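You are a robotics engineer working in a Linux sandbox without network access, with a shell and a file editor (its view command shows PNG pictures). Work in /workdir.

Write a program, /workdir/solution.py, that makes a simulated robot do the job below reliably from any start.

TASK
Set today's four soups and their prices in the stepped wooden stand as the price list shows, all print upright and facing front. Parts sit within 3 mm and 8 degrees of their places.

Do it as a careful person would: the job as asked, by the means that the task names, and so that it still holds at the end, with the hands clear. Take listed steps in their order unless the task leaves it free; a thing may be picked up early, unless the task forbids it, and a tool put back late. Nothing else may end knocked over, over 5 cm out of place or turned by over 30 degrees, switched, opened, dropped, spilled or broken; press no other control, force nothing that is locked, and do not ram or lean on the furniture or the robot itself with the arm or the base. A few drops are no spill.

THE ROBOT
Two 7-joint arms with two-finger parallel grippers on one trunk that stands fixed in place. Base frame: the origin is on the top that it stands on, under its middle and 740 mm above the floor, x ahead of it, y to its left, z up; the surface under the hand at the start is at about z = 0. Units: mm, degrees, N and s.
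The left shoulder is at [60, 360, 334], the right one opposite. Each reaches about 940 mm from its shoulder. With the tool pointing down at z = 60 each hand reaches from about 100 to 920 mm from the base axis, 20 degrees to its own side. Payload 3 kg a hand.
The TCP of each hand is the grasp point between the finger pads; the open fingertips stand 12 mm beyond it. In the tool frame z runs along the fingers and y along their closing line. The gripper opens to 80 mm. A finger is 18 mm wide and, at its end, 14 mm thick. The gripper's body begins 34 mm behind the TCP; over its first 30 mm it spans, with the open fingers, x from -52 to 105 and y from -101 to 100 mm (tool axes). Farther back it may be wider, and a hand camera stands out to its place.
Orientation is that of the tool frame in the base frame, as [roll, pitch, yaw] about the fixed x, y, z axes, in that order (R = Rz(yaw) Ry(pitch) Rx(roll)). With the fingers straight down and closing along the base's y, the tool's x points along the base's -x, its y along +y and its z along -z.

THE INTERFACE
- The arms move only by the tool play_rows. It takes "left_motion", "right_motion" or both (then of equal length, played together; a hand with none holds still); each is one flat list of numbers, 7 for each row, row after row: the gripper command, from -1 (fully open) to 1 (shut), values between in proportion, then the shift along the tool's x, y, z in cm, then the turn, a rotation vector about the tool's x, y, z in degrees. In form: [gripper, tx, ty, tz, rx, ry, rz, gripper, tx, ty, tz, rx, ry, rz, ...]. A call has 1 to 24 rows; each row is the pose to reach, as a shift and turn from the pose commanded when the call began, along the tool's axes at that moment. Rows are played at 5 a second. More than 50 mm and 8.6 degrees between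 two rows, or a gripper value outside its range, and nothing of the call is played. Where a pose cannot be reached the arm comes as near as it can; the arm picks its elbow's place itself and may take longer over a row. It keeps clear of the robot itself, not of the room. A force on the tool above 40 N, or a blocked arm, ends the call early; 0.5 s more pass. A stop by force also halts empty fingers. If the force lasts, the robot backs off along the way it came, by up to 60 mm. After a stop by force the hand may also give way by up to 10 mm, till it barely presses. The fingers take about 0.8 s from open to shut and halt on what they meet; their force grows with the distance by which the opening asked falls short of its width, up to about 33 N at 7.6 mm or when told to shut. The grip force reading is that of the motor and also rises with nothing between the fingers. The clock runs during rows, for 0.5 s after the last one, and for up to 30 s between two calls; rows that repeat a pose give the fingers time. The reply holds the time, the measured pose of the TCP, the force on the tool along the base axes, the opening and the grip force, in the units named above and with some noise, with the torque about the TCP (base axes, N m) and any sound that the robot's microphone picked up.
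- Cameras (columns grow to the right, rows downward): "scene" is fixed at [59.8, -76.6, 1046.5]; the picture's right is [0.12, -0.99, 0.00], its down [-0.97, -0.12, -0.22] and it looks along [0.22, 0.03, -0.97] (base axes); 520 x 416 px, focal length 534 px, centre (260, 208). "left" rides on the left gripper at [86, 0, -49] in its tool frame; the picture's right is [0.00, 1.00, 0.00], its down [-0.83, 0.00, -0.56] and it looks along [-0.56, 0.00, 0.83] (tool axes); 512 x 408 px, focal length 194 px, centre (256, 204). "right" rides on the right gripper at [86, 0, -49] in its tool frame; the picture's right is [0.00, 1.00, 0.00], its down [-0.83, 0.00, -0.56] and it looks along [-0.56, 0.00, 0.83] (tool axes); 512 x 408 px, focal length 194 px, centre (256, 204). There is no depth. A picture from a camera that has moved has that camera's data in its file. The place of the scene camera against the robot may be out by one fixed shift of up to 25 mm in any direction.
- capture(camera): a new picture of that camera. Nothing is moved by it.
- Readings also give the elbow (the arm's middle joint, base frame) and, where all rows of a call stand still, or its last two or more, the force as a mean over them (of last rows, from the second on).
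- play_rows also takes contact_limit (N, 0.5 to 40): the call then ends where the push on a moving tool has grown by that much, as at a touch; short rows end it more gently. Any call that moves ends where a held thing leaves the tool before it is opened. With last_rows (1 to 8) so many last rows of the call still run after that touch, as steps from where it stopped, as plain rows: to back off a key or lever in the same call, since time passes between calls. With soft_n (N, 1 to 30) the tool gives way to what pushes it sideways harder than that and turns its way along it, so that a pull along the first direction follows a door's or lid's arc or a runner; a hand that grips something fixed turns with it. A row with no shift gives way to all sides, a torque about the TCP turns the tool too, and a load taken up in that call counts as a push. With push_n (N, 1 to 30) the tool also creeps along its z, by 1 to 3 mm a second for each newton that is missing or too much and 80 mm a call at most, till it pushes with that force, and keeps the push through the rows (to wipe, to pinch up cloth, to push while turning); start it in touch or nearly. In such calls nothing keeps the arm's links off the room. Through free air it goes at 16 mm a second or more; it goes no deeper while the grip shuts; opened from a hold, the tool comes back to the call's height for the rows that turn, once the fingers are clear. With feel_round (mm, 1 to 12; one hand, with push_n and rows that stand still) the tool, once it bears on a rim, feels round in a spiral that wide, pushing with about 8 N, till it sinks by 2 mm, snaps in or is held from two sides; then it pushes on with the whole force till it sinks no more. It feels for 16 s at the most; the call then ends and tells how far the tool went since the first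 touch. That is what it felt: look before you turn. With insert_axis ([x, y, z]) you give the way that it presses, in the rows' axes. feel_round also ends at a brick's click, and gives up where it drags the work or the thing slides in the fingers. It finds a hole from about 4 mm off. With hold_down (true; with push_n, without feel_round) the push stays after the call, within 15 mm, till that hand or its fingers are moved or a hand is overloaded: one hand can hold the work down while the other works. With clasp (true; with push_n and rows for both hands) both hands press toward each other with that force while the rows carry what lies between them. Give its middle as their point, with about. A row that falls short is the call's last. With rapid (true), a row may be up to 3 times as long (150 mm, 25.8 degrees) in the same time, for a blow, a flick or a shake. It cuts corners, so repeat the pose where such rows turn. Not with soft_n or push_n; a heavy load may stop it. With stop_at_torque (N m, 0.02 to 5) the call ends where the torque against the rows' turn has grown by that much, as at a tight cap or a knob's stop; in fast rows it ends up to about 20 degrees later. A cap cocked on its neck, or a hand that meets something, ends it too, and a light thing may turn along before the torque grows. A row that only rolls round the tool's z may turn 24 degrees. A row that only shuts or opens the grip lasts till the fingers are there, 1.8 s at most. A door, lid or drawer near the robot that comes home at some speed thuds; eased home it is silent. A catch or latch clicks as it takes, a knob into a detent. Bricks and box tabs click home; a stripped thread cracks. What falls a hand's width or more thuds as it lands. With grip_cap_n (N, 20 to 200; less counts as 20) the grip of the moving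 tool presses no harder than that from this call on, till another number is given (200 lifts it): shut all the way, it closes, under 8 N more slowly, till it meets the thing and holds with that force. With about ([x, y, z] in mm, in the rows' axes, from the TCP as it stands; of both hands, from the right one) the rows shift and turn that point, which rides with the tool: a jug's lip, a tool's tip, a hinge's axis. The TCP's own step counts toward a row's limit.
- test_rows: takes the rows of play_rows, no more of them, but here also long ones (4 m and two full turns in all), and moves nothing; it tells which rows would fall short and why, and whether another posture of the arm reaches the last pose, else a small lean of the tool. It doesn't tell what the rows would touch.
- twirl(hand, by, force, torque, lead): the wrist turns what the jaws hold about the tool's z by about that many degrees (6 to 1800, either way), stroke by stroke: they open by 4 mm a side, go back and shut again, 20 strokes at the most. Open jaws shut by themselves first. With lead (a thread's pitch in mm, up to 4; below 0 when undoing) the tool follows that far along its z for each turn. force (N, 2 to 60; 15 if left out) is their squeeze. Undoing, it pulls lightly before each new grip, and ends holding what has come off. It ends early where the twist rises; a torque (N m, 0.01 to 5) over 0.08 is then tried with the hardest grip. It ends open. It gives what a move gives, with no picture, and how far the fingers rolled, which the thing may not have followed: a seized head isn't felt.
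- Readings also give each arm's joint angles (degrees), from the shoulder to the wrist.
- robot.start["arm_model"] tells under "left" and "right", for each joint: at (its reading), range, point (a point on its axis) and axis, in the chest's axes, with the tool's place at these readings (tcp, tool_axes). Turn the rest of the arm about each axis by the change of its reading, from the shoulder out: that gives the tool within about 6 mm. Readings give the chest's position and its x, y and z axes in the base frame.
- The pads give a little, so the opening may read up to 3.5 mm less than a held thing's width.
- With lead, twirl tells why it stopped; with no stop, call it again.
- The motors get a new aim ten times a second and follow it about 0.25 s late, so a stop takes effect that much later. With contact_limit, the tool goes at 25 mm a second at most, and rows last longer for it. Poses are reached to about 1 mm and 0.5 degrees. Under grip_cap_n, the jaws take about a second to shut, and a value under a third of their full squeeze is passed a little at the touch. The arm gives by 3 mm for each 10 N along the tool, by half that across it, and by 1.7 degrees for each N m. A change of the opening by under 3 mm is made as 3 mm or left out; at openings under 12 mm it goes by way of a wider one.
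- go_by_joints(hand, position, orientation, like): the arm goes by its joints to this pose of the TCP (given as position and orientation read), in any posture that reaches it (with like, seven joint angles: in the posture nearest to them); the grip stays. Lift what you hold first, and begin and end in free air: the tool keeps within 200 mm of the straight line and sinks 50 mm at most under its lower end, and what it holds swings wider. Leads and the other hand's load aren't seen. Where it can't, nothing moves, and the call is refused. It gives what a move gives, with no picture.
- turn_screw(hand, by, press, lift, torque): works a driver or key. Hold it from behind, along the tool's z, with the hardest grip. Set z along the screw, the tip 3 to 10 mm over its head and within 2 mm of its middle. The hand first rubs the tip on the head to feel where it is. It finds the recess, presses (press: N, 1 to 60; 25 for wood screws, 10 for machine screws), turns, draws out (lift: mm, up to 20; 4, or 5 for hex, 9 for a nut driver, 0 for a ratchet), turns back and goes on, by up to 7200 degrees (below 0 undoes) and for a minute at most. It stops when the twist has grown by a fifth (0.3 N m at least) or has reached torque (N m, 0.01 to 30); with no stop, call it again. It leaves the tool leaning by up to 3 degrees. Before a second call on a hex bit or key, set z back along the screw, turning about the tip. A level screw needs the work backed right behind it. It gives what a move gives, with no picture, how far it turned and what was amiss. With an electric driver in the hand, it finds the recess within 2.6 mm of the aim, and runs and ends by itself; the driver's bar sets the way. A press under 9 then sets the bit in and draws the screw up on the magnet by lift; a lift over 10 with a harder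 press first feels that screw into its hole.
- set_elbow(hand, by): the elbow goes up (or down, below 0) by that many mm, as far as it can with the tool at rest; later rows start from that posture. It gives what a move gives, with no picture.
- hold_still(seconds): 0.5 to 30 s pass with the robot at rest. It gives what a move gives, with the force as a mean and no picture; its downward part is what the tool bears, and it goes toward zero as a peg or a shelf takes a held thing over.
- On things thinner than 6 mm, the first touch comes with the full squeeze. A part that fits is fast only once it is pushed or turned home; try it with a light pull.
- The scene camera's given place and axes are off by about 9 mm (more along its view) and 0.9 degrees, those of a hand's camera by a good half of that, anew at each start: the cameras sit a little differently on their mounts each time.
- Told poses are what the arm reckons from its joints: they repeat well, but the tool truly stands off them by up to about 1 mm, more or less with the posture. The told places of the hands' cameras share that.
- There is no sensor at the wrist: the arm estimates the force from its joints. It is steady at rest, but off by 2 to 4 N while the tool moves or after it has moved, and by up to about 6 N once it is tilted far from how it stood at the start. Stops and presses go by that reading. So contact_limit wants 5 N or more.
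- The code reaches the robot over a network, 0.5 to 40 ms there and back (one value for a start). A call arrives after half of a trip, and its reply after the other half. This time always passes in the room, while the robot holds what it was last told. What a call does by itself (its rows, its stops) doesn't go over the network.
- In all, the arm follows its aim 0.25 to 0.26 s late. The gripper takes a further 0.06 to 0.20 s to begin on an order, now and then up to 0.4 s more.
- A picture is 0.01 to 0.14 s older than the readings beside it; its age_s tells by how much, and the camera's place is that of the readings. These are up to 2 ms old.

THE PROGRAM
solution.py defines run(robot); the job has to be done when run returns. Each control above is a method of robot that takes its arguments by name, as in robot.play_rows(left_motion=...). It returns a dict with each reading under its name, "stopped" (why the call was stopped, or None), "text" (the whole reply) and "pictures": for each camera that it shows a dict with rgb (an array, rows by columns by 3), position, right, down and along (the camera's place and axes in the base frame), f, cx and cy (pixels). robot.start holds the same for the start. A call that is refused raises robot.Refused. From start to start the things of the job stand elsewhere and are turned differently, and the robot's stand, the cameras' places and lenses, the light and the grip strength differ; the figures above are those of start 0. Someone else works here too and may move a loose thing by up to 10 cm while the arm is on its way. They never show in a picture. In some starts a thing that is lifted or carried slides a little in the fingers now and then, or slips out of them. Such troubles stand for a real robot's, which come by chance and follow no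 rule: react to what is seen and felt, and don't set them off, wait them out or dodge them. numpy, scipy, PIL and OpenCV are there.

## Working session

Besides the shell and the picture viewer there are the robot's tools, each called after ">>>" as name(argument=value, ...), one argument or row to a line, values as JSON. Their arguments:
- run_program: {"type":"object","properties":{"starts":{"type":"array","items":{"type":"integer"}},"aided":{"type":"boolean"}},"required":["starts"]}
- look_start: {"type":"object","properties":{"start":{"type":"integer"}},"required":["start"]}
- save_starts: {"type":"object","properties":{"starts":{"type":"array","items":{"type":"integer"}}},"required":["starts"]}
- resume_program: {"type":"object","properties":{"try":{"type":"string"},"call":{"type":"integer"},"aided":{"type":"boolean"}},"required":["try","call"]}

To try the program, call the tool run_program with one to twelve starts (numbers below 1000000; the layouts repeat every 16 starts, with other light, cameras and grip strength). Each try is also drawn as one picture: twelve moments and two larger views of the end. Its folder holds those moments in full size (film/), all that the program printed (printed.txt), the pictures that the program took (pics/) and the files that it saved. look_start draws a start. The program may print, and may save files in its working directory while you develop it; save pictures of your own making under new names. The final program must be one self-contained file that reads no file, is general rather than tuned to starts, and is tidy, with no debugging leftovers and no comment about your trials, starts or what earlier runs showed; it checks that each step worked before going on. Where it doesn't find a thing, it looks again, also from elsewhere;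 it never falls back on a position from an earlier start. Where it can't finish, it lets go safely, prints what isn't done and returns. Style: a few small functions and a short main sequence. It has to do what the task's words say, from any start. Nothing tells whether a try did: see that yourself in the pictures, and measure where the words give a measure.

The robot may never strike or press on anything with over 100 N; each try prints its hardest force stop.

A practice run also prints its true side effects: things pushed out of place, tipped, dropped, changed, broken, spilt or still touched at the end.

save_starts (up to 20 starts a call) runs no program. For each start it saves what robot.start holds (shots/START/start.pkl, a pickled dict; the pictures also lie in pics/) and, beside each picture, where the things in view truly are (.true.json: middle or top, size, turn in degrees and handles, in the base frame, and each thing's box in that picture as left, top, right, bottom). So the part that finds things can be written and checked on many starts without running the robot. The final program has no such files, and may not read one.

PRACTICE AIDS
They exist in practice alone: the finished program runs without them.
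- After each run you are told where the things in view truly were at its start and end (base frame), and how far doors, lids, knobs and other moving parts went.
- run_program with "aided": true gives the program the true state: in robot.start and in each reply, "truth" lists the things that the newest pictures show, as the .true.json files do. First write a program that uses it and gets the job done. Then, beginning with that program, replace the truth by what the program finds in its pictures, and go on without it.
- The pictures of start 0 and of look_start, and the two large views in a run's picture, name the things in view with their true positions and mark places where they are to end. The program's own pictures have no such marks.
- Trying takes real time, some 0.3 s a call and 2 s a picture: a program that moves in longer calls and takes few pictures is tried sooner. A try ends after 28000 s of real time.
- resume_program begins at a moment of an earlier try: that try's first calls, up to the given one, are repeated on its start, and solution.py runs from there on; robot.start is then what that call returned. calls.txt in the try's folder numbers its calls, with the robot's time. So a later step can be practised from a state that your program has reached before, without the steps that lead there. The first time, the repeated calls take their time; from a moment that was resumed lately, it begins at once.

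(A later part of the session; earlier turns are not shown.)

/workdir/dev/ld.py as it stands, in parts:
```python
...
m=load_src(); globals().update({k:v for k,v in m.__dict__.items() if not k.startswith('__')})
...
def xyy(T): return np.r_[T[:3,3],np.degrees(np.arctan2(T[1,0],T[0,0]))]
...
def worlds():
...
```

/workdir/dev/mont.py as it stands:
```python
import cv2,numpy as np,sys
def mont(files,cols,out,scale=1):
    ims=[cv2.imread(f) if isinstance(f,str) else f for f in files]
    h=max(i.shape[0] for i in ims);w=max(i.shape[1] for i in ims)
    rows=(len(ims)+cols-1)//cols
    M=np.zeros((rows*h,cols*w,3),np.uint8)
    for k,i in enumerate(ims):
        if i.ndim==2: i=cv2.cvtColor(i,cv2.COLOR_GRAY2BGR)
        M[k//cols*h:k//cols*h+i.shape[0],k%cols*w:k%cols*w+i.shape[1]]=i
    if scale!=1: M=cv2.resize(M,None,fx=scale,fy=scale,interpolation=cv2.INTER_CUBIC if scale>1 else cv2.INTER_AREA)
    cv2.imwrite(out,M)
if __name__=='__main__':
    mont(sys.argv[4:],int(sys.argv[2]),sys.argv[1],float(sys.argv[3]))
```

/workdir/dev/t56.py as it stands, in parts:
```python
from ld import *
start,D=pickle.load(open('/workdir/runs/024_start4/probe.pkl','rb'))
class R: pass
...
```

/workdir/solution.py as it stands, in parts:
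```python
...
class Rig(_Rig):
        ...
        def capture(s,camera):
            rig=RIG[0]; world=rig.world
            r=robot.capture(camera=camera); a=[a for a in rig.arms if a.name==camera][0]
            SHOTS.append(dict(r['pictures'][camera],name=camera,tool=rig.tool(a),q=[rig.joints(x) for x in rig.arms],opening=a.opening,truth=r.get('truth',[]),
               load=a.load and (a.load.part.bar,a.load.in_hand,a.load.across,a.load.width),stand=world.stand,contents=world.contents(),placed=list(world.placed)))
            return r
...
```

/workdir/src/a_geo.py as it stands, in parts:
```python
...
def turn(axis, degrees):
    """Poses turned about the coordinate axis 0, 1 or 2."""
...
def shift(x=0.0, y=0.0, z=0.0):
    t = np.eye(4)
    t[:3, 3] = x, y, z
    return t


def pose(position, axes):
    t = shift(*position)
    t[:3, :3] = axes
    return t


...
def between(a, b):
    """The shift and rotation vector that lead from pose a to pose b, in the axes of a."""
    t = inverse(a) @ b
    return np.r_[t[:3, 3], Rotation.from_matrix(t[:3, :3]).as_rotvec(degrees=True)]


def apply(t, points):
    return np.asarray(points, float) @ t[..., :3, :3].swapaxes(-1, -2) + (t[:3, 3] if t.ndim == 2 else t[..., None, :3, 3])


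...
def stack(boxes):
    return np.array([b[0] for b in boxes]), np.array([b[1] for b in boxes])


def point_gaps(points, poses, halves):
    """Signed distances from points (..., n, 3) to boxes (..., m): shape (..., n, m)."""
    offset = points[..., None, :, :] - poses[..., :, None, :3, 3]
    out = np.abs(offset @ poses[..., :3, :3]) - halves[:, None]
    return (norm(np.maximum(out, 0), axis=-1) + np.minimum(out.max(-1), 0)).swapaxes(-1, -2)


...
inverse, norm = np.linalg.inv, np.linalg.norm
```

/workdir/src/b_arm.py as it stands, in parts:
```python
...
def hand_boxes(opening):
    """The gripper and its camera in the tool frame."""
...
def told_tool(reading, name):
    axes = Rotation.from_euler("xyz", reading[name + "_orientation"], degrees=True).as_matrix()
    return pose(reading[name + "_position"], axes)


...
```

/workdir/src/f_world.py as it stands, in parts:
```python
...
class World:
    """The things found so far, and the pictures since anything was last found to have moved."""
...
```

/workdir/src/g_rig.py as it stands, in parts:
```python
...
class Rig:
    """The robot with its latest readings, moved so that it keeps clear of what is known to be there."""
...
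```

View /workdir/pics/t64.png

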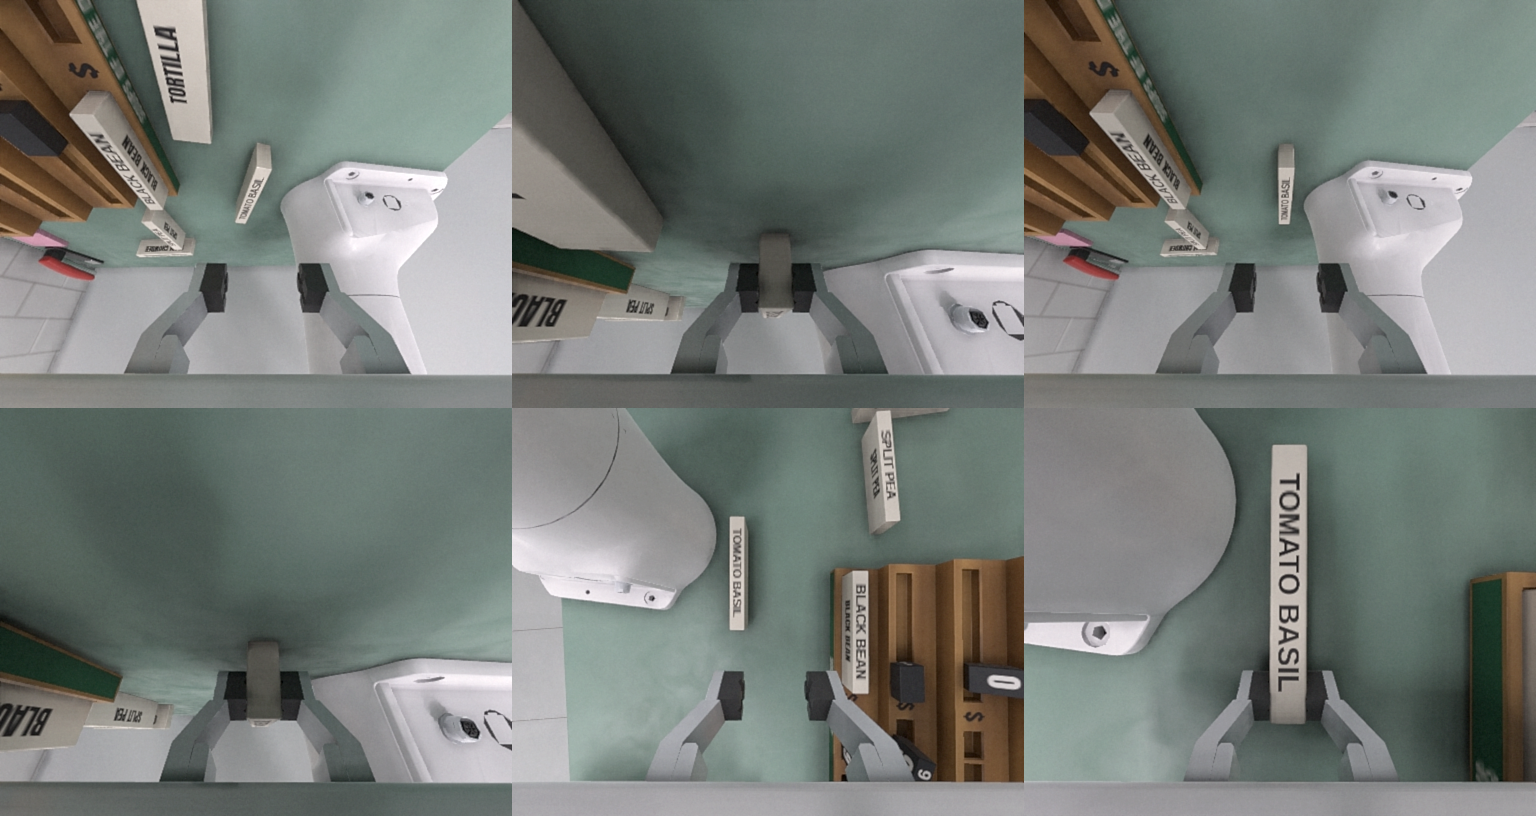

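```bash
cd /workdir && awk '$2>1078 && $2<1100' runs/025_start3/calls.txt; awk '$2>1420 && $2<1432' runs/025_start3/calls.txt; ls runs/025_start3 runs/025_start3/film | head -30; grep -vE "held|aim" runs/025_start8/notes.txt | sed "s/\.0\b//g; s/'//g" | cut -c1-175 | tail -32
```

```text
580 1078.8 s go_by_joints
581 1079.9 s hold_still
582 1079.9 s capture
583 1080.0 s test_rows
584 1084.1 s play_rows
585 1084.1 s test_rows
586 1086.8 s play_rows
587 1086.8 s test_rows
588 1088.4 s play_rows
589 1089.5 s play_rows
590 1090.5 s hold_still
591 1090.6 s capture
592 1091.6 s play_rows
593 1092.5 s play_rows
594 1093.6 s play_rows
595 1095.0 s go_by_joints
596 1099.0 s go_by_joints
715 1422.4 s play_rows
716 1422.4 s test_rows
717 1424.0 s play_rows
718 1425.2 s play_rows
719 1426.2 s hold_still
720 1426.2 s capture
721 1427.4 s play_rows
722 1428.4 s play_rows
723 1429.4 s play_rows
724 1430.6 s go_by_joints
runs/025_start3:
calls.txt
film
film.png
log.pkl
notes.txt
pics
printed.txt
solution.py

runs/025_start3/film:
00_0s.png
01_49s.png
02_117s.png
03_173s.png
04_275s.png
05_473s.png
06_738s.png
07_967s.png
08_1212s.png
09_1415s.png
10_1750s.png
11_2083s.png
1073  94 gripped 0.96 [0, 2.2, -2.7, 0.6, -0, 0] [0.5, 0.1, -0.6, 0, 0.2, -0]
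1085  96 insert [-0.4, 0.5, 0.7, 0.3, -0.1, -0.1] [0.2, 1.3, -1.2]
1089  97 seated 0.8 [0, 0.6, -0.2, -0.2, -1.2, -0.2]
1089  97 == (1, 1) left [222.2, -121.1] 46.2 0.99
1102  98 take 0.78 [-0.8, 0.3, -1.7] [70, 10, 1, 136, -0, 34, 27]
1110  99 gripped 0.69 [1.5, 0, -0.2, 0, 11.2, -0] [0.7, 0.4, 0.2, -0, -0.1, 0]
1123 101 insert [-0.2, 0.3, -0, -0, -0.1, -0.2] [-0.5, 0.1, -0.2]
1127 102 seated 0.52 [-0.1, -0.3, 0.1, -0.5, 0, 0.2]
1127 102 == (1, 3) left [220.9, -218.5] 53.32 1
1133 103 take 0.88 [-0.2, 0.1, -0.5] [78, 23, -3, 116, 2, 42, 87]
1142 104 gripped 0.83 [2, 0, -2.2, 0, 7.8, -0] [-0.6, -0, -1, -0.2, 0, 0.1]
1156 106 insert [0.1, 0.6, 1.2, 0.2, -0.3, 0.1] [-0.3, -0.4, -0.2]
1160 107 seated 0.75 [-0.5, -0.1, 0.9, -0.9, -0.3, 0.7]
1160 107 == (1, 4) right [367.1, -220.2] 65.35 1
1171 108 take 0.94 [0.4, 0.2, -2.4] [25, -15, -0, 167, -0, 28, -52]
1179 109 gripped 0.88 [-1.7, 0.1, -0.8, 0, -10.8, 0] [0.5, -0.1, -0.4, 0.2, 0.2, -0.3]
1191 111 insert [0.2, -0.1, 7.4, 0, -0.1, 0.1] [1, 0.4, -2.1]
1201 112 seated 0.52 [0.2, 0.4, 0.1, -0.1, 0.2, 0.4]
1201 112 relay left [53.2, 209.9, 18] [215, 280, 18] 419.68 57.1
1228 112 !!NoWay no free way for the left arm [232, -360, 975] [232, 359, 975] [take, __enter__, visit, travel, route]
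1228 112 relay left [53.2, 209.9, 18] [215, 280, 18] 485.93 57.1
1267 113 take 1 [0.1, 0.3, 0.2] [134, -21, -2, 169, -19, 66, 3]
1278 114 gripped 0.94 [0.7, 0, 0.1, -0, -0, -0.2] [-0.4, -0.3, 0.3, 0.2, -0.1, 0.1]
1282 114 !!NoWay no free way for the left arm [233, -360, 975] [-41, 179, 161] [carry, __enter__, visit, travel, route]
1282 114 !!NoWay no free way for the left arm [233, -360, 975] [-41, 179, 161] [carry, __enter__, visit, travel, route]
1282 114 !!NoWay no free way for the left arm [233, -360, 975] [-41, 179, 161] [carry, __enter__, visit, travel, route]
1282 114 !!NoWay no free way for the left arm [233, -360, 975] [-41, 179, 161] [carry, __enter__, visit, travel, route]
1282 114 !!NoWay no free way for the left arm [233, -360, 975] [-41, 179, 161] [carry, __enter__, visit, travel, route]
1282 114 !!NoWay no free way for the left arm [233, -360, 975] [-41, 179, 161] [carry, __enter__, visit, travel, route]
1282 114 !!NoWay no free way for the left arm [233, -360, 975] [-41, 179, 161] [carry, __enter__, visit, travel, route]
1282 114 !!NoWay no free way for the left arm [233, -360, 975] [-41, 179, 161] [carry, __enter__, visit, travel, route]
1282 114 !!NoWay no free way for the left arm [233, -360, 975] [-41, 179, 161] [run, run, rest, travel, route]
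```

```bash
cd /workdir && cat src/a_geo.py src/b_arm.py > solution.py && cat >> solution.py <<'EOF'

def run(robot):
    r=robot.start
    def show(r,tag): print(tag,np.round(r['right_position']),r['right_orientation'],r['right_wrist_force'],r['right_ft_torque'],r['right_opening'],r['right_grip_force'],str(r.get('stopped'))[:90],np.round(r['right_joint angles']))
    show(r,'start'); print(r['text'][:600])
    for k in range(8):
        T=told_tool(r,'right'); w=between(T,shift(z=4)@T)
        r=robot.play_rows(right_motion=[1,*(w[:3]/10).tolist(),0,0,0]); show(r,k)
        if k in(2,7): robot.capture(camera='right'); robot.capture(camera='scene')
        if r['stopped']: print(r['text'][:900]); break
EOF
```

```text
(no output)
```

>>> resume_program(
  try="025_start3",
  call=591,
  aided=true,
)

```text
start 3: the program ran to its end; ended at 1097 s after 12 calls; force stops 0; side effects: pb name is still touched; picture: runs/026_start3/film.png
truly, at the start (base frame, mm): price stand middle [359.0, 139.0, 44.0], turned -95.0 degrees; clam chowder name bar middle [379.0, 502.0, 18.0], turned 4.0 degrees; number one block middle [204.0, -226.0, 18.0], turned 32.0 degrees; number two block middle [249.0, -189.0, 18.0], turned -166.0 degrees; number nine block middle [106.0, -28.0, 18.0], turned 143.0 degrees; number nine block middle [168.0, -42.0, 18.0], turned 43.0 degrees; tomato basil name bar middle [176.0, 294.0, 18.0], turned -108.0 degrees; number eight block middle [133.0, 26.0, 18.0], turned -173.0 degrees; number four block middle [274.0, -340.0, 18.0], turned -30.0 degrees; number nine block middle [203.0, 3.0, 18.0], turned 55.0 degrees; tortilla name bar middle [459.0, 424.0, 18.0], turned 0.0 degrees; number one block middle [400.0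, -240.0, 18.0], turned -140.0 degrees; number zero block middle [392.0, -180.0, 18.0], turned -176.0 degrees; number four block middle [431.0, -78.0, 18.0], turned 127.0 degrees; number nine block middle [527.0, -274.0, 18.0], turned 37.0 degrees; black bean name bar middle [258.0, 416.0, 18.0], turned -108.0 degrees
truly, at the end (base frame, mm): price stand middle [359.0, 139.0, 44.0], turned -95.0 degrees; clam chowder name bar middle [379.0, 502.0, 18.0], turned 4.0 degrees; tomato basil name bar middle [160.0, 298.0, 21.0], turned -93.0 degrees; tortilla name bar middle [214.0, 155.0, 8.0], turned -101.0 degrees; number zero block middle [386.0, 177.0, 70.0], turned -95.0 degrees; number four block middle [268.0, 49.0, 31.0], turned -95.0 degrees; number nine block middle [527.0, -274.0, 18.0], turned 37.0 degrees; black bean name bar middle [283.0, 225.0, 31.0], turned -95.0 degrees; number four block middle [317.0, 45.0, 51.0], turned -95.0 degrees; number nine block middle [471.0, -145.0, 18.0], turned 105.0 degrees; split pea name bar middle [335.0, 405.0, 18.0], turned -90.0 degrees
start [158. 241.  28.] [-180.0, 24.0, -92.9] [-4.2, -2.6, 2.5] [0.48, 0.14, 0.28] 16.1 30.7 None [ 74.  39.   6. 126.  -0.  -8.  -9.]
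taken
0 [158. 241.  29.] [-180.0, 24.0, -92.9] [-1.7, 1.6, -6.8] [0.43, -0.08, 0.18] 16.1 31.1 None [ 74.  39.   6. 126.  -0.  -8.  -9.]
1 [158. 241.  29.] [180.0, 23.8, -92.9] [-2.1, 4.3, -14.7] [0.56, -0.13, 0.22] 16.1 31.2 None [ 74.  39.   6. 126.  -0.  -8.  -9.]
2 [158. 241.  30.] [180.0, 23.3, -92.9] [-0.3, 9.0, -20.6] [0.1, 0.1, 0.22] 16.1 31.2 None [ 74.  38.   6. 126.  -0.  -7.  -9.]
3 [158. 241.  31.] [180.0, 23.1, -92.9] [-0.7, 11.9, -27.1] [-0.01, -0.02, 0.25] 16.1 30.8 None [ 74.  38.   6. 126.  -0.  -6.  -9.]
4 [158. 241.  33.] [179.9, 23.2, -92.9] [-1.1, 11.9, -32.1] [0.05, 0.06, 0.27] 16.1 30.4 None [ 74.  38.   6. 126.  -0.  -6.  -9.]
5 [158. 240.  36.] [-180.0, 23.3, -92.9] [-1.8, 10.1, -31.8] [0.22, -0.09, 0.03] 16.1 31.0 None [ 74.  37.   6. 126.  -0.  -6.  -9.]
6 [158. 239.  41.] [179.9, 23.3, -92.8] [-2.2, 7.1, -30.5] [0.22, -0.06, 0.01] 15.4 30.3 None [ 74.  37.   6. 127.  -0.  -6.  -9.]
7 [158. 239.  44.] [179.9, 23.2, -92.9] [-1.3, 8.1, -31.1] [0.01, 0.06, 0.16] 15.2 30.5 None [ 74.  36.   6. 127.  -0.  -6.  -9.]
```

```bash
cd /workdir && cat src/a_geo.py src/b_arm.py > solution.py && cat >> solution.py <<'EOF'

def run(robot):
    r=robot.start
    def show(r,tag):
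        t=[(t['centre'],t['yaw']) for t in r.get('truth',[]) if 'tomato' in t['name']]
        print(tag,np.round(r['right_position']),r['right_wrist_force'],r['right_ft_torque'],r['right_opening'],str(r.get('stopped'))[:60],t)
    T0=told_tool(r,'right')
    def go(x,y,z,a=0):
        nonlocal r
        T=told_tool(r,'right'); w=between(T,shift(*T0[:3,3])@shift(x,y,z)@turn(2,a)@pose((0,0,0),T0[:3,:3]))
        r=robot.play_rows(right_motion=[v for k in(.5,1) for v in (1,*(k*w[:3]/10).tolist(),*(k*w[3:]).tolist())]); r['truth']=robot.capture(camera='right').get('truth',[]); show(r,(x,y,z,a))
    go(0,-4,0); go(0,0,0); go(4,0,0); go(8,0,0); go(14,0,0); go(14,0,6); go(24,0,6); go(24,0,16)
EOF
```

```text
(no output)
```

>>> resume_program(
  try="025_start3",
  call=591,
  aided=true,
)

```text
start 3: the program ran to its end; ended at 1098 s after 16 calls; force stops 0; side effects: pb name is still touched; picture: runs/027_start3/film.png
truly, at the start (base frame, mm): price stand middle [359.0, 139.0, 44.0], turned -95.0 degrees; clam chowder name bar middle [379.0, 502.0, 18.0], turned 4.0 degrees; number one block middle [204.0, -226.0, 18.0], turned 32.0 degrees; number two block middle [249.0, -189.0, 18.0], turned -166.0 degrees; number nine block middle [106.0, -28.0, 18.0], turned 143.0 degrees; number nine block middle [168.0, -42.0, 18.0], turned 43.0 degrees; tomato basil name bar middle [176.0, 294.0, 18.0], turned -108.0 degrees; number eight block middle [133.0, 26.0, 18.0], turned -173.0 degrees; number four block middle [274.0, -340.0, 18.0], turned -30.0 degrees; number nine block middle [203.0, 3.0, 18.0], turned 55.0 degrees; tortilla name bar middle [459.0, 424.0, 18.0], turned 0.0 degrees; number one block middle [400.0, -240.0, 18.0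], turned -140.0 degrees; number zero block middle [392.0, -180.0, 18.0], turned -176.0 degrees; number four block middle [431.0, -78.0, 18.0], turned 127.0 degrees; number nine block middle [527.0, -274.0, 18.0], turned 37.0 degrees; black bean name bar middle [258.0, 416.0, 18.0], turned -108.0 degrees
truly, at the end (base frame, mm): price stand middle [359.0, 139.0, 44.0], turned -95.0 degrees; clam chowder name bar middle [379.0, 502.0, 18.0], turned 4.0 degrees; number nine block middle [106.0, -28.0, 18.0], turned 143.0 degrees; tomato basil name bar middle [174.0, 300.0, 23.0], turned -80.0 degrees; number eight block middle [133.0, 26.0, 18.0], turned -173.0 degrees; tortilla name bar middle [214.0, 155.0, 8.0], turned -101.0 degrees; number zero block middle [386.0, 177.0, 70.0], turned -95.0 degrees; number nine block middle [527.0, -274.0, 18.0], turned 37.0 degrees; black bean name bar middle [283.0, 225.0, 31.0], turned -95.0 degrees; split pea name bar middle [335.0, 405.0, 18.0], turned -90.0 degrees
(0, -4, 0, 0) [158. 241.  28.] [-3.0, 11.2, 1.3] [0.23, 0.06, 0.26] 16.1 None [([160.0, 299.0, 18.0], -93.0)]
(0, 0, 0, 0) [158. 241.  28.] [-3.2, 10.5, 1.3] [0.3, 0.01, 0.23] 16.1 None [([160.0, 299.0, 18.0], -93.0)]
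(4, 0, 0, 0) [158. 241.  28.] [-9.2, 8.8, 1.3] [0.39, -0.01, 0.21] 16.1 None [([160.0, 299.0, 18.0], -93.0)]
(8, 0, 0, 0) [162. 241.  28.] [-16.8, 8.0, -0.9] [0.29, -0.15, 0.45] 16.1 None [([162.0, 299.0, 18.0], -91.0)]
(14, 0, 0, 0) [171. 241.  28.] [-17.9, 10.0, 0.9] [0.14, 0.26, 0.79] 16.9 None [([167.0, 299.0, 18.0], -86.0)]
(14, 0, 6, 0) [173. 241.  29.] [-16.6, 14.7, -9.6] [0.24, -0.06, 0.73] 17.2 None [([168.0, 300.0, 18.0], -86.0)]
(24, 0, 6, 0) [180. 241.  33.] [-20.3, 15.8, -14.6] [-0.01, -0.12, 0.54] 18.0 None [([172.0, 300.0, 20.0], -82.0)]
(24, 0, 16, 0) [183. 239.  40.] [-18.2, 10.6, -21.7] [0.27, -0.28, 0.46] 17.8 None [([174.0, 300.0, 23.0], -80.0)]
```

```bash
cd /workdir && cat > dev/t65.py <<'EOF'
from ld import *
rig,get=worlds()
for s in sorted(pickle.load(open('/workdir/dev/worlds.pkl','rb'))[1]):
    w=get(s); out=[]
    for p in w.parts:
        for a in rig.arms:
            g=point_gaps(np.r_[a.shoulder[:2],18][None],*stack([p.box]))[0,0]
            if g<150: out.append((round(g),p.name,p.pose[:2,3].round().tolist()))
        g=point_gaps(np.array([[0,0,18.]]),*stack([p.box]))[0,0]
        if g<110: out.append((round(g),'mast',p.name,p.pose[:2,3].round().tolist()))
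    print(s,s%16,xyy(w.stand)[[0,1,3]].round(),sorted(out,key=lambda o:o[0]))
EOF
cd dev && python t65.py | cut -c1-260
```

```text
0 0 [ 238.   -7. -177.] [(94, 'number one block', [112.0, -454.0]), (128, 'clam chowder name bar', [149.0, 208.0]), (136, 'number two block', [88.0, -214.0])]
1 1 [375. -99. -77.] [(86, 'mast', 'number nine block', [93.0, -32.0]), (89, 'mast', None, [60.0, -79.0]), (143, 'number nine block', [208.0, -306.0]), (149, 'clam chowder name bar', [237.0, 344.0])]
2 2 [358. -42. -91.] [(59, 'mast', 'tomato basil name bar', [117.0, -30.0]), (119, 'number nine block', [145.0, -462.0]), (141, 'number four block', [151.0, -235.0])]
3 3 [358. 140. -95.] [(95, 'mast', 'number nine block', [105.0, -28.0]), (122, 'tomato basil name bar', [175.0, 295.0])]
4 4 [318. -64.  86.] [(109, 'number eight block', [131.0, -458.0]), (131, 'tomato basil name bar', [176.0, 206.0]), (133, 'number one block', [185.0, -294.0])]
5 5 [279. -43.  -2.] [(113, 'number one block', [165.0, -429.0]), (130, 'tomato basil name bar', [124.0, 178.0])]
6 6 [337. 201. -90.] [(95, 'mast', None, [76.0, -79.0]), (105, 'mast', 'number one block', [116.0, -26.0]), (134, 'tomato basil name bar', [147.0, 186.0]), (138, 'black bean name bar', [185.0, 513.0])]
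7 7 [331. 109.  89.] [(85, 'mast', 'number four block', [97.0, -17.0]), (105, 'mast', 'number two block', [89.0, -77.0]), (126, 'clam chowder name bar', [187.0, 304.0]), (142, 'number nine block', [197.0, -299.0])]
8 8 [366.  29. -93.] [(104, 'mast', 'number eight block', [108.0, -46.0]), (117, 'tortilla name bar', [53.0, 209.0]), (139, 'black bean name bar', [192.0, 240.0])]
9 9 [363. 207.  90.] [(95, 'mast', 'number four block', [73.0, -77.0]), (109, 'number nine block', [155.0, 282.0]), (138, 'number nine block', [197.0, -294.0])]
10 10 [387.  25.  94.] [(82, 'mast', 'number one block', [95.0, 14.0]), (144, 'number zero block', [191.0, -280.0])]
11 11 [308.   3.   5.] [(127, 'tomato basil name bar', [107.0, 233.0]), (142, None, [209.0, -396.0])]
12 12 [342.  68. -89.] [(70, 'mast', 'number four block', [80.0, -26.0]), (102, 'black bean name bar', [225.0, 354.0]), (107, 'tomato basil name bar', [138.0, 209.0]), (131, 'number four block', [138.0, -237.0])]
13 13 [292. 179.  94.] [(104, 'mast', 'number nine block', [-2.0, -113.0]), (119, 'number one block', [143.0, 260.0]), (140, 'tortilla name bar', [211.0, 476.0])]
14 14 [314. -63. -88.] [(103, 'number one block', [130.0, -453.0])]
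15 15 [345. 140. -90.] [(133, 'black bean name bar', [121.0, 224.0]), (146, 'tomato basil name bar', [224.0, 382.0])]
```

```bash
cd /workdir && cat src/a_geo.py src/b_arm.py > solution.py && cat >> solution.py <<'EOF'

def run(robot):
    r=robot.start
    def show(r,tag):
        t=[(t['centre'],t['yaw']) for t in r.get('truth',[]) if 'tomato' in t['name']]
        print(tag,np.round(r['right_position']),r['right_wrist_force'],r['right_ft_torque'],r['right_opening'],str(r.get('stopped'))[:40],t)
    T0=told_tool(r,'right')
    def go(x,y,z,a=0,quiet=False,**k):
        nonlocal r
        T=told_tool(r,'right'); w=between(T,shift(*T0[:3,3])@shift(x,y,z)@turn(2,a)@pose((0,0,0),T0[:3,:3]))
        r=robot.play_rows(right_motion=[v for k in(.25,.5,.75,1) for v in (1,*(k*w[:3]/10).tolist(),*(k*w[3:]).tolist())],**k)
        if not quiet: r['truth']=robot.capture(camera='right').get('truth',[]); show(r,(x,y,z,a))
    go(0,-10,0); go(0,-20,0); go(0,-30,0); go(0,-50,0); go(0,-70,2)
    for z in (2,15,40,70):
        go(0,-70,z,quiet=True); go(0,10,z,contact_limit=5); go(0,-70,z,quiet=True)
EOF
```

```text
(no output)
```

>>> resume_program(
  try="025_start3",
  call=591,
  aided=true,
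)

```text
start 3: the program ran to its end; ended at 1122 s after 26 calls; force stops 2, the hardest at 50 N; side effects: pb name is still touched; picture: runs/028_start3/film.png
truly, at the start (base frame, mm): price stand middle [359.0, 139.0, 44.0], turned -95.0 degrees; clam chowder name bar middle [379.0, 502.0, 18.0], turned 4.0 degrees; number one block middle [204.0, -226.0, 18.0], turned 32.0 degrees; number two block middle [249.0, -189.0, 18.0], turned -166.0 degrees; number nine block middle [106.0, -28.0, 18.0], turned 143.0 degrees; number nine block middle [168.0, -42.0, 18.0], turned 43.0 degrees; tomato basil name bar middle [176.0, 294.0, 18.0], turned -108.0 degrees; number eight block middle [133.0, 26.0, 18.0], turned -173.0 degrees; number four block middle [274.0, -340.0, 18.0], turned -30.0 degrees; number nine block middle [203.0, 3.0, 18.0], turned 55.0 degrees; tortilla name bar middle [459.0, 424.0, 18.0], turned 0.0 degrees; number one block middle [400.0, -240.0, 18.0], turned -140.0 degrees; number zero block middle [392.0, -180.0, 18.0], turned -176.0 degrees; number four block middle [431.0, -78.0, 18.0], turned 127.0 degrees; number nine block middle [527.0, -274.0, 18.0], turned 37.0 degrees; black bean name bar middle [258.0, 416.0, 18.0], turned -108.0 degrees
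truly, at the end (base frame, mm): price stand middle [359.0, 139.0, 44.0], turned -95.0 degrees; clam chowder name bar middle [379.0, 502.0, 18.0], turned 4.0 degrees; number nine block middle [106.0, -28.0, 18.0], turned 143.0 degrees; tomato basil name bar middle [161.0, 298.0, 18.0], turned -92.0 degrees; tortilla name bar middle [214.0, 155.0, 8.0], turned -101.0 degrees; number one block middle [324.0, 172.0, 50.0], turned 176.0 degrees; number zero block middle [386.0, 177.0, 70.0], turned -95.0 degrees; black bean name bar middle [283.0, 225.0, 31.0], turned -95.0 degrees; split pea name bar middle [335.0, 405.0, 18.0], turned -90.0 degrees
(0, -10, 0, 0) [158. 241.  28.] [-0.5, 29.2, -2.1] [0.14, -0.04, 0.1] 16.1 None [([160.0, 299.0, 18.0], -93.0)]
(0, -20, 0, 0) [158. 232.  30.] [-2.0, -0.5, -0.1] [0.33, 0.14, 0.13] 15.4 stopped in row 4 (right hand): the force [([161.0, 298.0, 18.0], -93.0)]
(0, -30, 0, 0) [158. 230.  30.] [-0.7, -2.3, -0.3] [0.21, 0.51, 0.3] 15.4 stopped in row 4 (right hand): the force [([161.0, 298.0, 18.0], -93.0)]
(0, -50, 0, 0) [158. 196.  28.] [-2.6, -1.4, 0.7] [0.24, -0.07, 0.06] 0.0 stopped in row 4 (right hand): the held  [([161.0, 298.0, 18.0], -92.0)]
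(0, -70, 2, 0) [158. 171.  30.] [-1.2, -1.9, 0.9] [0.2, 0.0, 0.1] 0.0 None [([161.0, 298.0, 18.0], -92.0)]
(0, 10, 2, 0) [158. 223.  29.] [-2.2, -1.5, 0.8] [0.25, -0.02, 0.2] 0.0 stopped in row 3 (right hand): the force [([161.0, 298.0, 18.0], -92.0)]
(0, 10, 15, 0) [157. 223.  43.] [-1.3, -3.0, 0.9] [0.46, 0.06, 0.02] 0.0 stopped in row 3 (right hand): the force [([161.0, 298.0, 18.0], -92.0)]
(0, 10, 40, 0) [158. 251.  68.] [-2.8, -1.7, 0.6] [0.16, -0.1, -0.15] 0.0 None [([161.0, 298.0, 18.0], -92.0)]
(0, 10, 70, 0) [158. 251.  98.] [-1.3, -3.7, -0.3] [0.47, 0.13, 0.21] 0.0 None [([161.0, 298.0, 18.0], -92.0)]
```

```bash
cd /workdir; sed "s/\.0\b//g; s/'//g" runs/025_start0/notes.txt | grep -vE "held|aim" | cut -c1-165 | sed -n '1,75p'
```

```text
 227  25 !!NoWay no free way for the right arm [233, -360, 975] [233, 360, 975] [survey, read_parts, look, travel, route]
 245  26 !!NoWay no free way for the right arm [233, -360, 975] [233, 360, 975] [survey, read_parts, look, travel, route]
 280  29 !!NoWay no free way for the right arm [553, -533, 158] [232, 360, 975] [survey, read_parts, look, travel, route]
 294  30 !!NoWay no free way for the right arm [302, 203, 159] [232, 360, 975] [survey, read_parts, look, travel, route]
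 300  30 !!NoWay go_by_joints was refused: it found no way there; nothing moved [452, -66, 520] [232, 360, 975] [read_parts, look, travel, hop, call]
 440  42 !!NoWay go_by_joints was refused: it found no way there; nothing moved [232, -360, 976] [330, -379, 125] [look, travel, hop, hop, call]
 443  42 !!NoWay go_by_joints was refused: it found no way there; nothing moved [232, -360, 976] [307, -93, 544] [read_parts, look, travel, hop, call]
 445  42 !!NoWay go_by_joints was refused: it found no way there; nothing moved [232, -360, 975] [234, -158, 431] [read_parts, look, travel, hop, call]
 446  42 !!NoWay go_by_joints was refused: it found no way there; nothing moved [232, -360, 975] [200, -187, 536] [read_parts, look, travel, hop, call]
 491  47 survey parts 21 matched 18 of 18 clutter 34 unread 1 lying cpu 145
 491  47 relay right [461.7, 15.8, 18] [460, -560, 18] 107.79 8.81
 526  48 take 1 [-0.2, 0.3, 0.1] [43, 15, 3, 126, -1, 38, -76]
 533  49 gripped 0.96 [-0.6, 0.2, -0.4, -0.1, 0.2, 0] [-1.1, -0.4, 0.1, 0.1, -0.1, 0.1]
 547  50 set [0.7, -0.1, -0.2]
 550  50 stands False [0, 0, -0, -0, -0, -0]
 550  50 !!Trouble a part did not stay where it was set down [446, -539, 160] [232, 360, 975] [run, fill_stand, advance, relay, set_down]
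 625  60 survey parts 21 matched 18 of 18 clutter 38 unread 1 lying cpu 210
 625  60 relay right [112.6, -454.5, 18] [215, -420, 18] 711.54 74.57
 662  61 take 0.88 [-0.8, -0.4, 3.3] [-54, -10, -2, 165, 10, 82, 18]
 673  62 gripped 1 [1.5, 0, -0.8, 0, 1.8, 0] [0.5, 0.2, -0.1, -0.2, 0, -0.1]
 686  63 set [-0.1, -0.1, 1.3]
 690  63 stands False [0, 0, -0, -0, 0, -0]
 690  63 !!Trouble a part did not stay where it was set down [215, -420, 160] [232, 360, 975] [run, fill_stand, advance, relay, set_down]
 772  72 !!NoWay no free way for the right arm [583, -391, 168] [232, 360, 975] [survey, read_parts, look, travel, route]
 772  72 survey parts 21 matched 18 of 18 clutter 37 unread 1 lying cpu 291
 772  72 relay left [88.6, -212.5, 18] [215, -350, 18] 302.55 50.85
 820  73 take 0.52 [0.4, 2.2, 5.9] [86, 11, 1, 140, -48, 9, 62]
 832  73 !!Trouble the fingers did not close on the part [233, -360, 975] [91, -215, 35] [run, fill_stand, advance, relay, take]
 836  73 !!NoWay no free way for the left arm [233, -360, 975] [52, -182, 159] [look, travel, rest, travel, route]
 947  85 survey parts 21 matched 18 of 18 clutter 38 unread 1 lying cpu 380
 947  85 relay left [89.1, -212.2, 18] [215, -350, 18] 346.61 39.61
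 983  86 take 0.68 [0.8, 0.7, -9.3] [29, 26, 50, 128, 7, 26, -77]
 987  86 !!NoWay the left arm cannot go down here [232, -360, 975] [139, -221, 70] [fill_stand, advance, relay, take, lower]
 989  86 relay left [89.1, -212.2, 18] [215, -350, 18] 430.35 39.61
1007  87 take 0.71 [0.5, 0.3, -9.2] [28, 30, 51, 121, 5, 40, -72]
1012  87 !!NoWay the left arm cannot go down here [232, -360, 975] [138, -220, 70] [fill_stand, advance, relay, take, lower]
1013  87 relay left [89.1, -212.2, 18] [215, -350, 18] 441.85 39.61
1036  87 !!NoWay go_by_joints was refused: it found no way there; nothing moved [232, -360, 975] [264, 128, 171] [__enter__, visit, travel, hop, call]
1039  87 !!NoWay go_by_joints was refused: it found no way there; nothing moved [232, -360, 975] [334, 134, 173] [__enter__, visit, travel, hop, call]
1040  87 !!NoWay go_by_joints was refused: it found no way there; nothing moved [232, -360, 975] [311, -40, 302] [__enter__, visit, travel, hop, call]
1042  87 !!NoWay go_by_joints was refused: it found no way there; nothing moved [232, -360, 975] [191, -98, 328] [__enter__, visit, travel, hop, call]
1042  87 relay left [89.1, -212.2, 18] [215, -350, 18] 571.62 39.61
1063  88 take 0.71 [0.3, 0.7, -9.7] [31, 32, 47, 115, 8, 52, -71]
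1067  88 !!NoWay the left arm cannot go down here [232, -360, 975] [138, -221, 71] [fill_stand, advance, relay, take, lower]
1069  88 relay left [89.1, -212.2, 18] [215, -350, 18] 618.94 29.49
1089  88 !!NoWay go_by_joints was refused: it found no way there; nothing moved [232, -360, 975] [222, -99, 205] [__enter__, visit, travel, hop, call]
1092  88 !!NoWay go_by_joints was refused: it found no way there; nothing moved [232, -360, 975] [148, -106, 211] [__enter__, visit, travel, hop, call]
1094  88 !!NoWay go_by_joints was refused: it found no way there; nothing moved [232, -360, 975] [230, 30, 256] [__enter__, visit, travel, hop, call]
1095  88 !!NoWay go_by_joints was refused: it found no way there; nothing moved [232, -360, 975] [259, 48, 192] [__enter__, visit, travel, hop, call]
1095  88 relay left [89.1, -212.2, 18] [285, -210, 18] 386.7 100.73
1117  89 take 0.68 [0.4, 0.7, -9.3] [28, 31, 50, 121, 4, 40, -71]
1121  89 !!NoWay the left arm cannot go down here [232, -360, 975] [138, -221, 64] [fill_stand, advance, relay, take, lower]
1123  89 relay left [89.1, -212.2, 18] [285, -210, 18] 556.37 156.35
1140  90 take 0.73 [0.1, 0.6, -8.7] [29, 32, 47, 118, 22, 48, -82]
1144  90 !!NoWay the left arm cannot go down here [232, -360, 975] [139, -220, 70] [fill_stand, advance, relay, take, lower]
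1146  90 relay left [89.1, -212.2, 18] [285, -210, 18] 635.36 100.73
1164  91 take 0.71 [0, 0.8, -10] [32, 33, 46, 115, 7, 51, -71]
1168  91 !!NoWay the left arm cannot go down here [232, -360, 975] [139, -221, 64] [fill_stand, advance, relay, take, lower]
1170  91 relay left [89.1, -212.2, 18] [285, -210, 18] 635.36 100.73
1188  92 take 0.7 [0.4, 0.4, -9.1] [31, 34, 47, 115, 7, 51, -71]
1192  92 !!NoWay the left arm cannot go down here [232, -360, 975] [139, -220, 64] [fill_stand, advance, relay, take, lower]
1194  92 == (0, 4) right [358.2, -355.5] 221.51 0.99
1220  93 take 1 [0.2, -0.2, 1.9] [-6, -21, 12, 171, -12, 35, -57]
1228  94 gripped 0.76 [-0, -1, -0.7, -1.3, 0, 0] [-0.3, -0.5, 0.4, 0, -0.1, -0.1]
1230  94 !!Trouble a part slipped out of the fingers [358, -355, 153] [232, 360, 975] [take, __exit__, visit, slide, call]
1335 105 survey parts 21 matched 18 of 18 clutter 38 unread 2 lying [325.1, -360.2, 12, -1, -0, 0] cpu 600
1335 105 relay left [89, -213.2, 18] [215, -350, 18] 309.42 50.62
1370 105 !!NoWay go_by_joints was refused: it found no way there; nothing moved [232, -360, 975] [161, -88, 207] [__enter__, visit, travel, hop, call]
1372 105 !!NoWay go_by_joints was refused: it found no way there; nothing moved [232, -360, 975] [101, -117, 238] [__enter__, visit, travel, hop, call]
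1372 105 !!NoWay go_by_joints was refused: it found no way there; nothing moved [232, -360, 975] [101, -117, 238] [__enter__, visit, travel, hop, call]
1373 105 !!NoWay go_by_joints was refused: it found no way there; nothing moved [232, -360, 975] [194, -11, 190] [__enter__, visit, travel, hop, call]
1373 105 relay left [89, -213.2, 18] [215, -350, 18] 368.72 50.62
1395 106 take 0.7 [-0.7, 0.5, -13] [28, 29, 51, 123, 7, 37, -69]
1399 106 !!NoWay the left arm cannot go down here [232, -360, 975] [139, -224, 70] [fill_stand, advance, relay, take, lower]
1401 106 relay left [89, -213.2, 18] [215, -350, 18] 368.72 50.62
```

```bash
cd /workdir && ls runs/024_start4; tail -32 runs/024_start4/solution.py | cut -c1-220; head -c 1500 runs/024_start4/printed.txt
```

```text
calls.txt
film
film.png
pics
printed.txt
probe.pkl
solution.py
            break
        except Trouble as trouble:
            print("Looking again:", trouble)
    for arm in rig.arms:
        rig.rest(arm)
    print("Empty:", [place for place in rig.world.wanted if place not in rig.world.placed])

import pickle,time
def note(*a): pass
def run(robot):
    rig=Rig(robot,World()); w=rig.world
    w.hazards=lambda: walls(695, -560, 545) + MAST_BOXES + [slab(130), box((470, FAR), (-FAR, FAR), (0, 290))]
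    rows = [float(value) for k in range(1, 5) for value in (-1, 2 * k, 0, -4 * k, 0, 0, 0)]
    rig.call("play_rows", left_motion=rows, right_motion=rows)
    for a in rig.arms: rig.rest(a)
    arm,other=rig.arms; D=[]; rnd=np.random.default_rng(int(abs(robot.start['left_position'][0]*10)))
    rig.grip(arm,30)
    rig.travel(arm,rig.postures(arm,shift(360,-150,260)@DOWN,rig.airspace(arm,arm.hand()))[0][0])
    t0=time.time(); P,H=stack(hand_boxes(30))
    while time.time()-t0<420:
        own=len(D)%2; base=(arm if own else other).shoulder; 
        a=rnd.uniform(-100,100) if own else rnd.uniform(-100,40); r=rnd.uniform(110,260)
        T=shift(base[0],base[1],rnd.choice([28,28,100]))@turn(2,a)@shift(r)@turn(2,rnd.uniform(0,360))@DOWN@turn(1,rnd.choice([0,0,0,12,-12,24,-24,35,-35,48,-48]))
        b=np.r_[arm.foot_balls,rig.body(other,other.rest)]
        g=(point_gaps(b[:,:3],T@P,H)-b[:,3:]).min()
        if not 0<g<60 or ((T@P)[:,2,3]-(np.abs((T@P)[:,2,:3])*H).sum(1)).min()<2: continue
        Q=arm.postures(T)
        if not len(Q): continue
        v=between(rig.tool(arm),T)
        r=robot.test_rows(right_motion=[0.25,*(v[:3]/10).tolist(),*v[3:].tolist()])
        D.append((own,T,r['text']))
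    pickle.dump((dict(robot.start),D),open('probe.pkl','wb')); print(len(D))
2769
```

```bash
cd /workdir && cat > dev/t66.py <<'EOF'
from ld import *
import re,collections
start,D=pickle.load(open('/workdir/runs/024_start4/probe.pkl','rb'))
c=collections.Counter((o,re.sub(r'[-\d.]+','#',t)) for o,T,t in D)
for k,n in c.most_common(12): print(n,k)
EOF
cd dev && python t66.py | cut -c1-420
```

```text
573 (0, 'every row is in reach')
510 (1, 'every row is in reach')
399 (1, "right hand would fall short: row # (row #: the arm would meet the robot's body; short by # mm and # degrees; another posture of the arm reaches the last pose)")
376 (0, "right hand would fall short: row # (row #: the arm would meet the robot's body; short by # mm and # degrees; no clear posture reaches the last pose from here; it does with the tool turned by [#, #, #] degrees about the base axes)")
189 (0, "right hand would fall short: row # (row #: the arm would meet the robot's body; short by # mm and # degrees; another posture of the arm reaches the last pose)")
164 (1, "right hand would fall short: row # (row #: the arm would meet the robot's body; short by # mm and # degrees; no clear posture reaches the last pose from here; it does with the tool turned by [#, #, #] degrees about the base axes)")
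153 (1, 'right hand would fall short: row # (row #: joint # at its end (# is at the shoulder); short by # mm and # degrees; another posture of the arm reaches the last pose)')
116 (0, 'right hand would fall short: row # (row #: the arm would meet the other arm; short by # mm and # degrees; no clear posture reaches the last pose from here; it does with the tool turned by [#, #, #] degrees about the base axes)')
81 (1, 'right hand would fall short: row # (row #: joint #, # at its end (# is at the shoulder); short by # mm and # degrees; another posture of the arm reaches the last pose)')
54 (0, "right hand would fall short: row # (row #: the arm would meet the robot's body; short by # mm and # degrees; no clear posture reaches the last pose from here)")
29 (1, 'right hand would fall short: row # (row #: joint # at its end (# is at the shoulder); short by # mm and # degrees; no clear posture reaches the last pose from here; it does with the tool turned by [#, #, #] degrees about the base axes)')
28 (0, 'right hand would fall short: row # (row #: the arm would meet the other arm; short by # mm and # degrees; another posture of the arm reaches the last pose)')
```

```bash
cd /workdir && cat > dev/t66.py <<'EOF'
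from ld import *
import re,collections
from scipy.optimize import minimize
start,D=pickle.load(open('/workdir/runs/024_start4/probe.pkl','rb'))
class R: pass
R.start=start; rig=Rig(R,World()); arm,other=rig.arms
P,H=stack(hand_boxes(30))
for own in (0,1):
    S=[(T,'no clear' in t, t) for o,T,t in D if o==own]
    base=(arm if own else other).shoulder*(1,1,0)
    zs=np.arange(0,330,10.); axis=base+zs[:,None]*(0,0,1)
    T=np.array([s[0] for s in S]); bad=np.array([s[1] for s in S])
    # sample hand surface points -> radial distance and height
    pts=[apply(p,h*np.array(list(m.itertools.product(*[np.linspace(-1,1,2+int(x/6)) for x in h])))) for p,h in zip(P,H)]
    W=[apply(T,p)-base for p in pts]
    rad=np.array([norm(w[...,:2],axis=-1).min(1) for w in W]).T
    k=rad.argmin(1); r=rad.min(1)
    at=np.array([W[k[i]][i][norm(W[k[i]][i][:,:2],axis=1).argmin()] for i in range(len(S))])
    az=np.degrees(np.arctan2(at[:,1],at[:,0]))
    print('own',own,len(S),bad.sum())
    im=np.full((700,1500,3),255,np.uint8)
    cols={4:0,5:0,8:1,9:2}
    for i in range(len(S)):
        c=cols.get(k[i],None)
        if c is None: continue
        cv2.circle(im,(int(500*c+(r[i]-50)*5),int(690-at[i,2]*2.3)),3,(0,0,255) if bad[i] else (0,160,0),-1 if abs(az[i])<60 else 1)
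    for c in range(3):
        for x in range(60,150,10): cv2.line(im,(500*c+(x-50)*5,0),(500*c+(x-50)*5,700),(200,200,200)); cv2.putText(im,str(x),(500*c+(x-50)*5,12),0,.4,(0,0,0))
    for z in range(0,300,50): cv2.putText(im,str(z),(0,int(690-z*2.3)),0,.4,(0,0,0))
    print(collections.Counter(k.tolist()))
    cv2.imwrite(f'/workdir/pics/t66_{own}.png',im)
EOF
cd dev && python t66.py | cut -c1-420
```

```text
own 0 1385 582
Counter({9: 545, 5: 273, 8: 259, 4: 228, 6: 73, 0: 4, 1: 3})
own 1 1384 240
Counter({4: 453, 8: 445, 5: 298, 9: 140, 6: 25, 0: 18, 1: 5})
```

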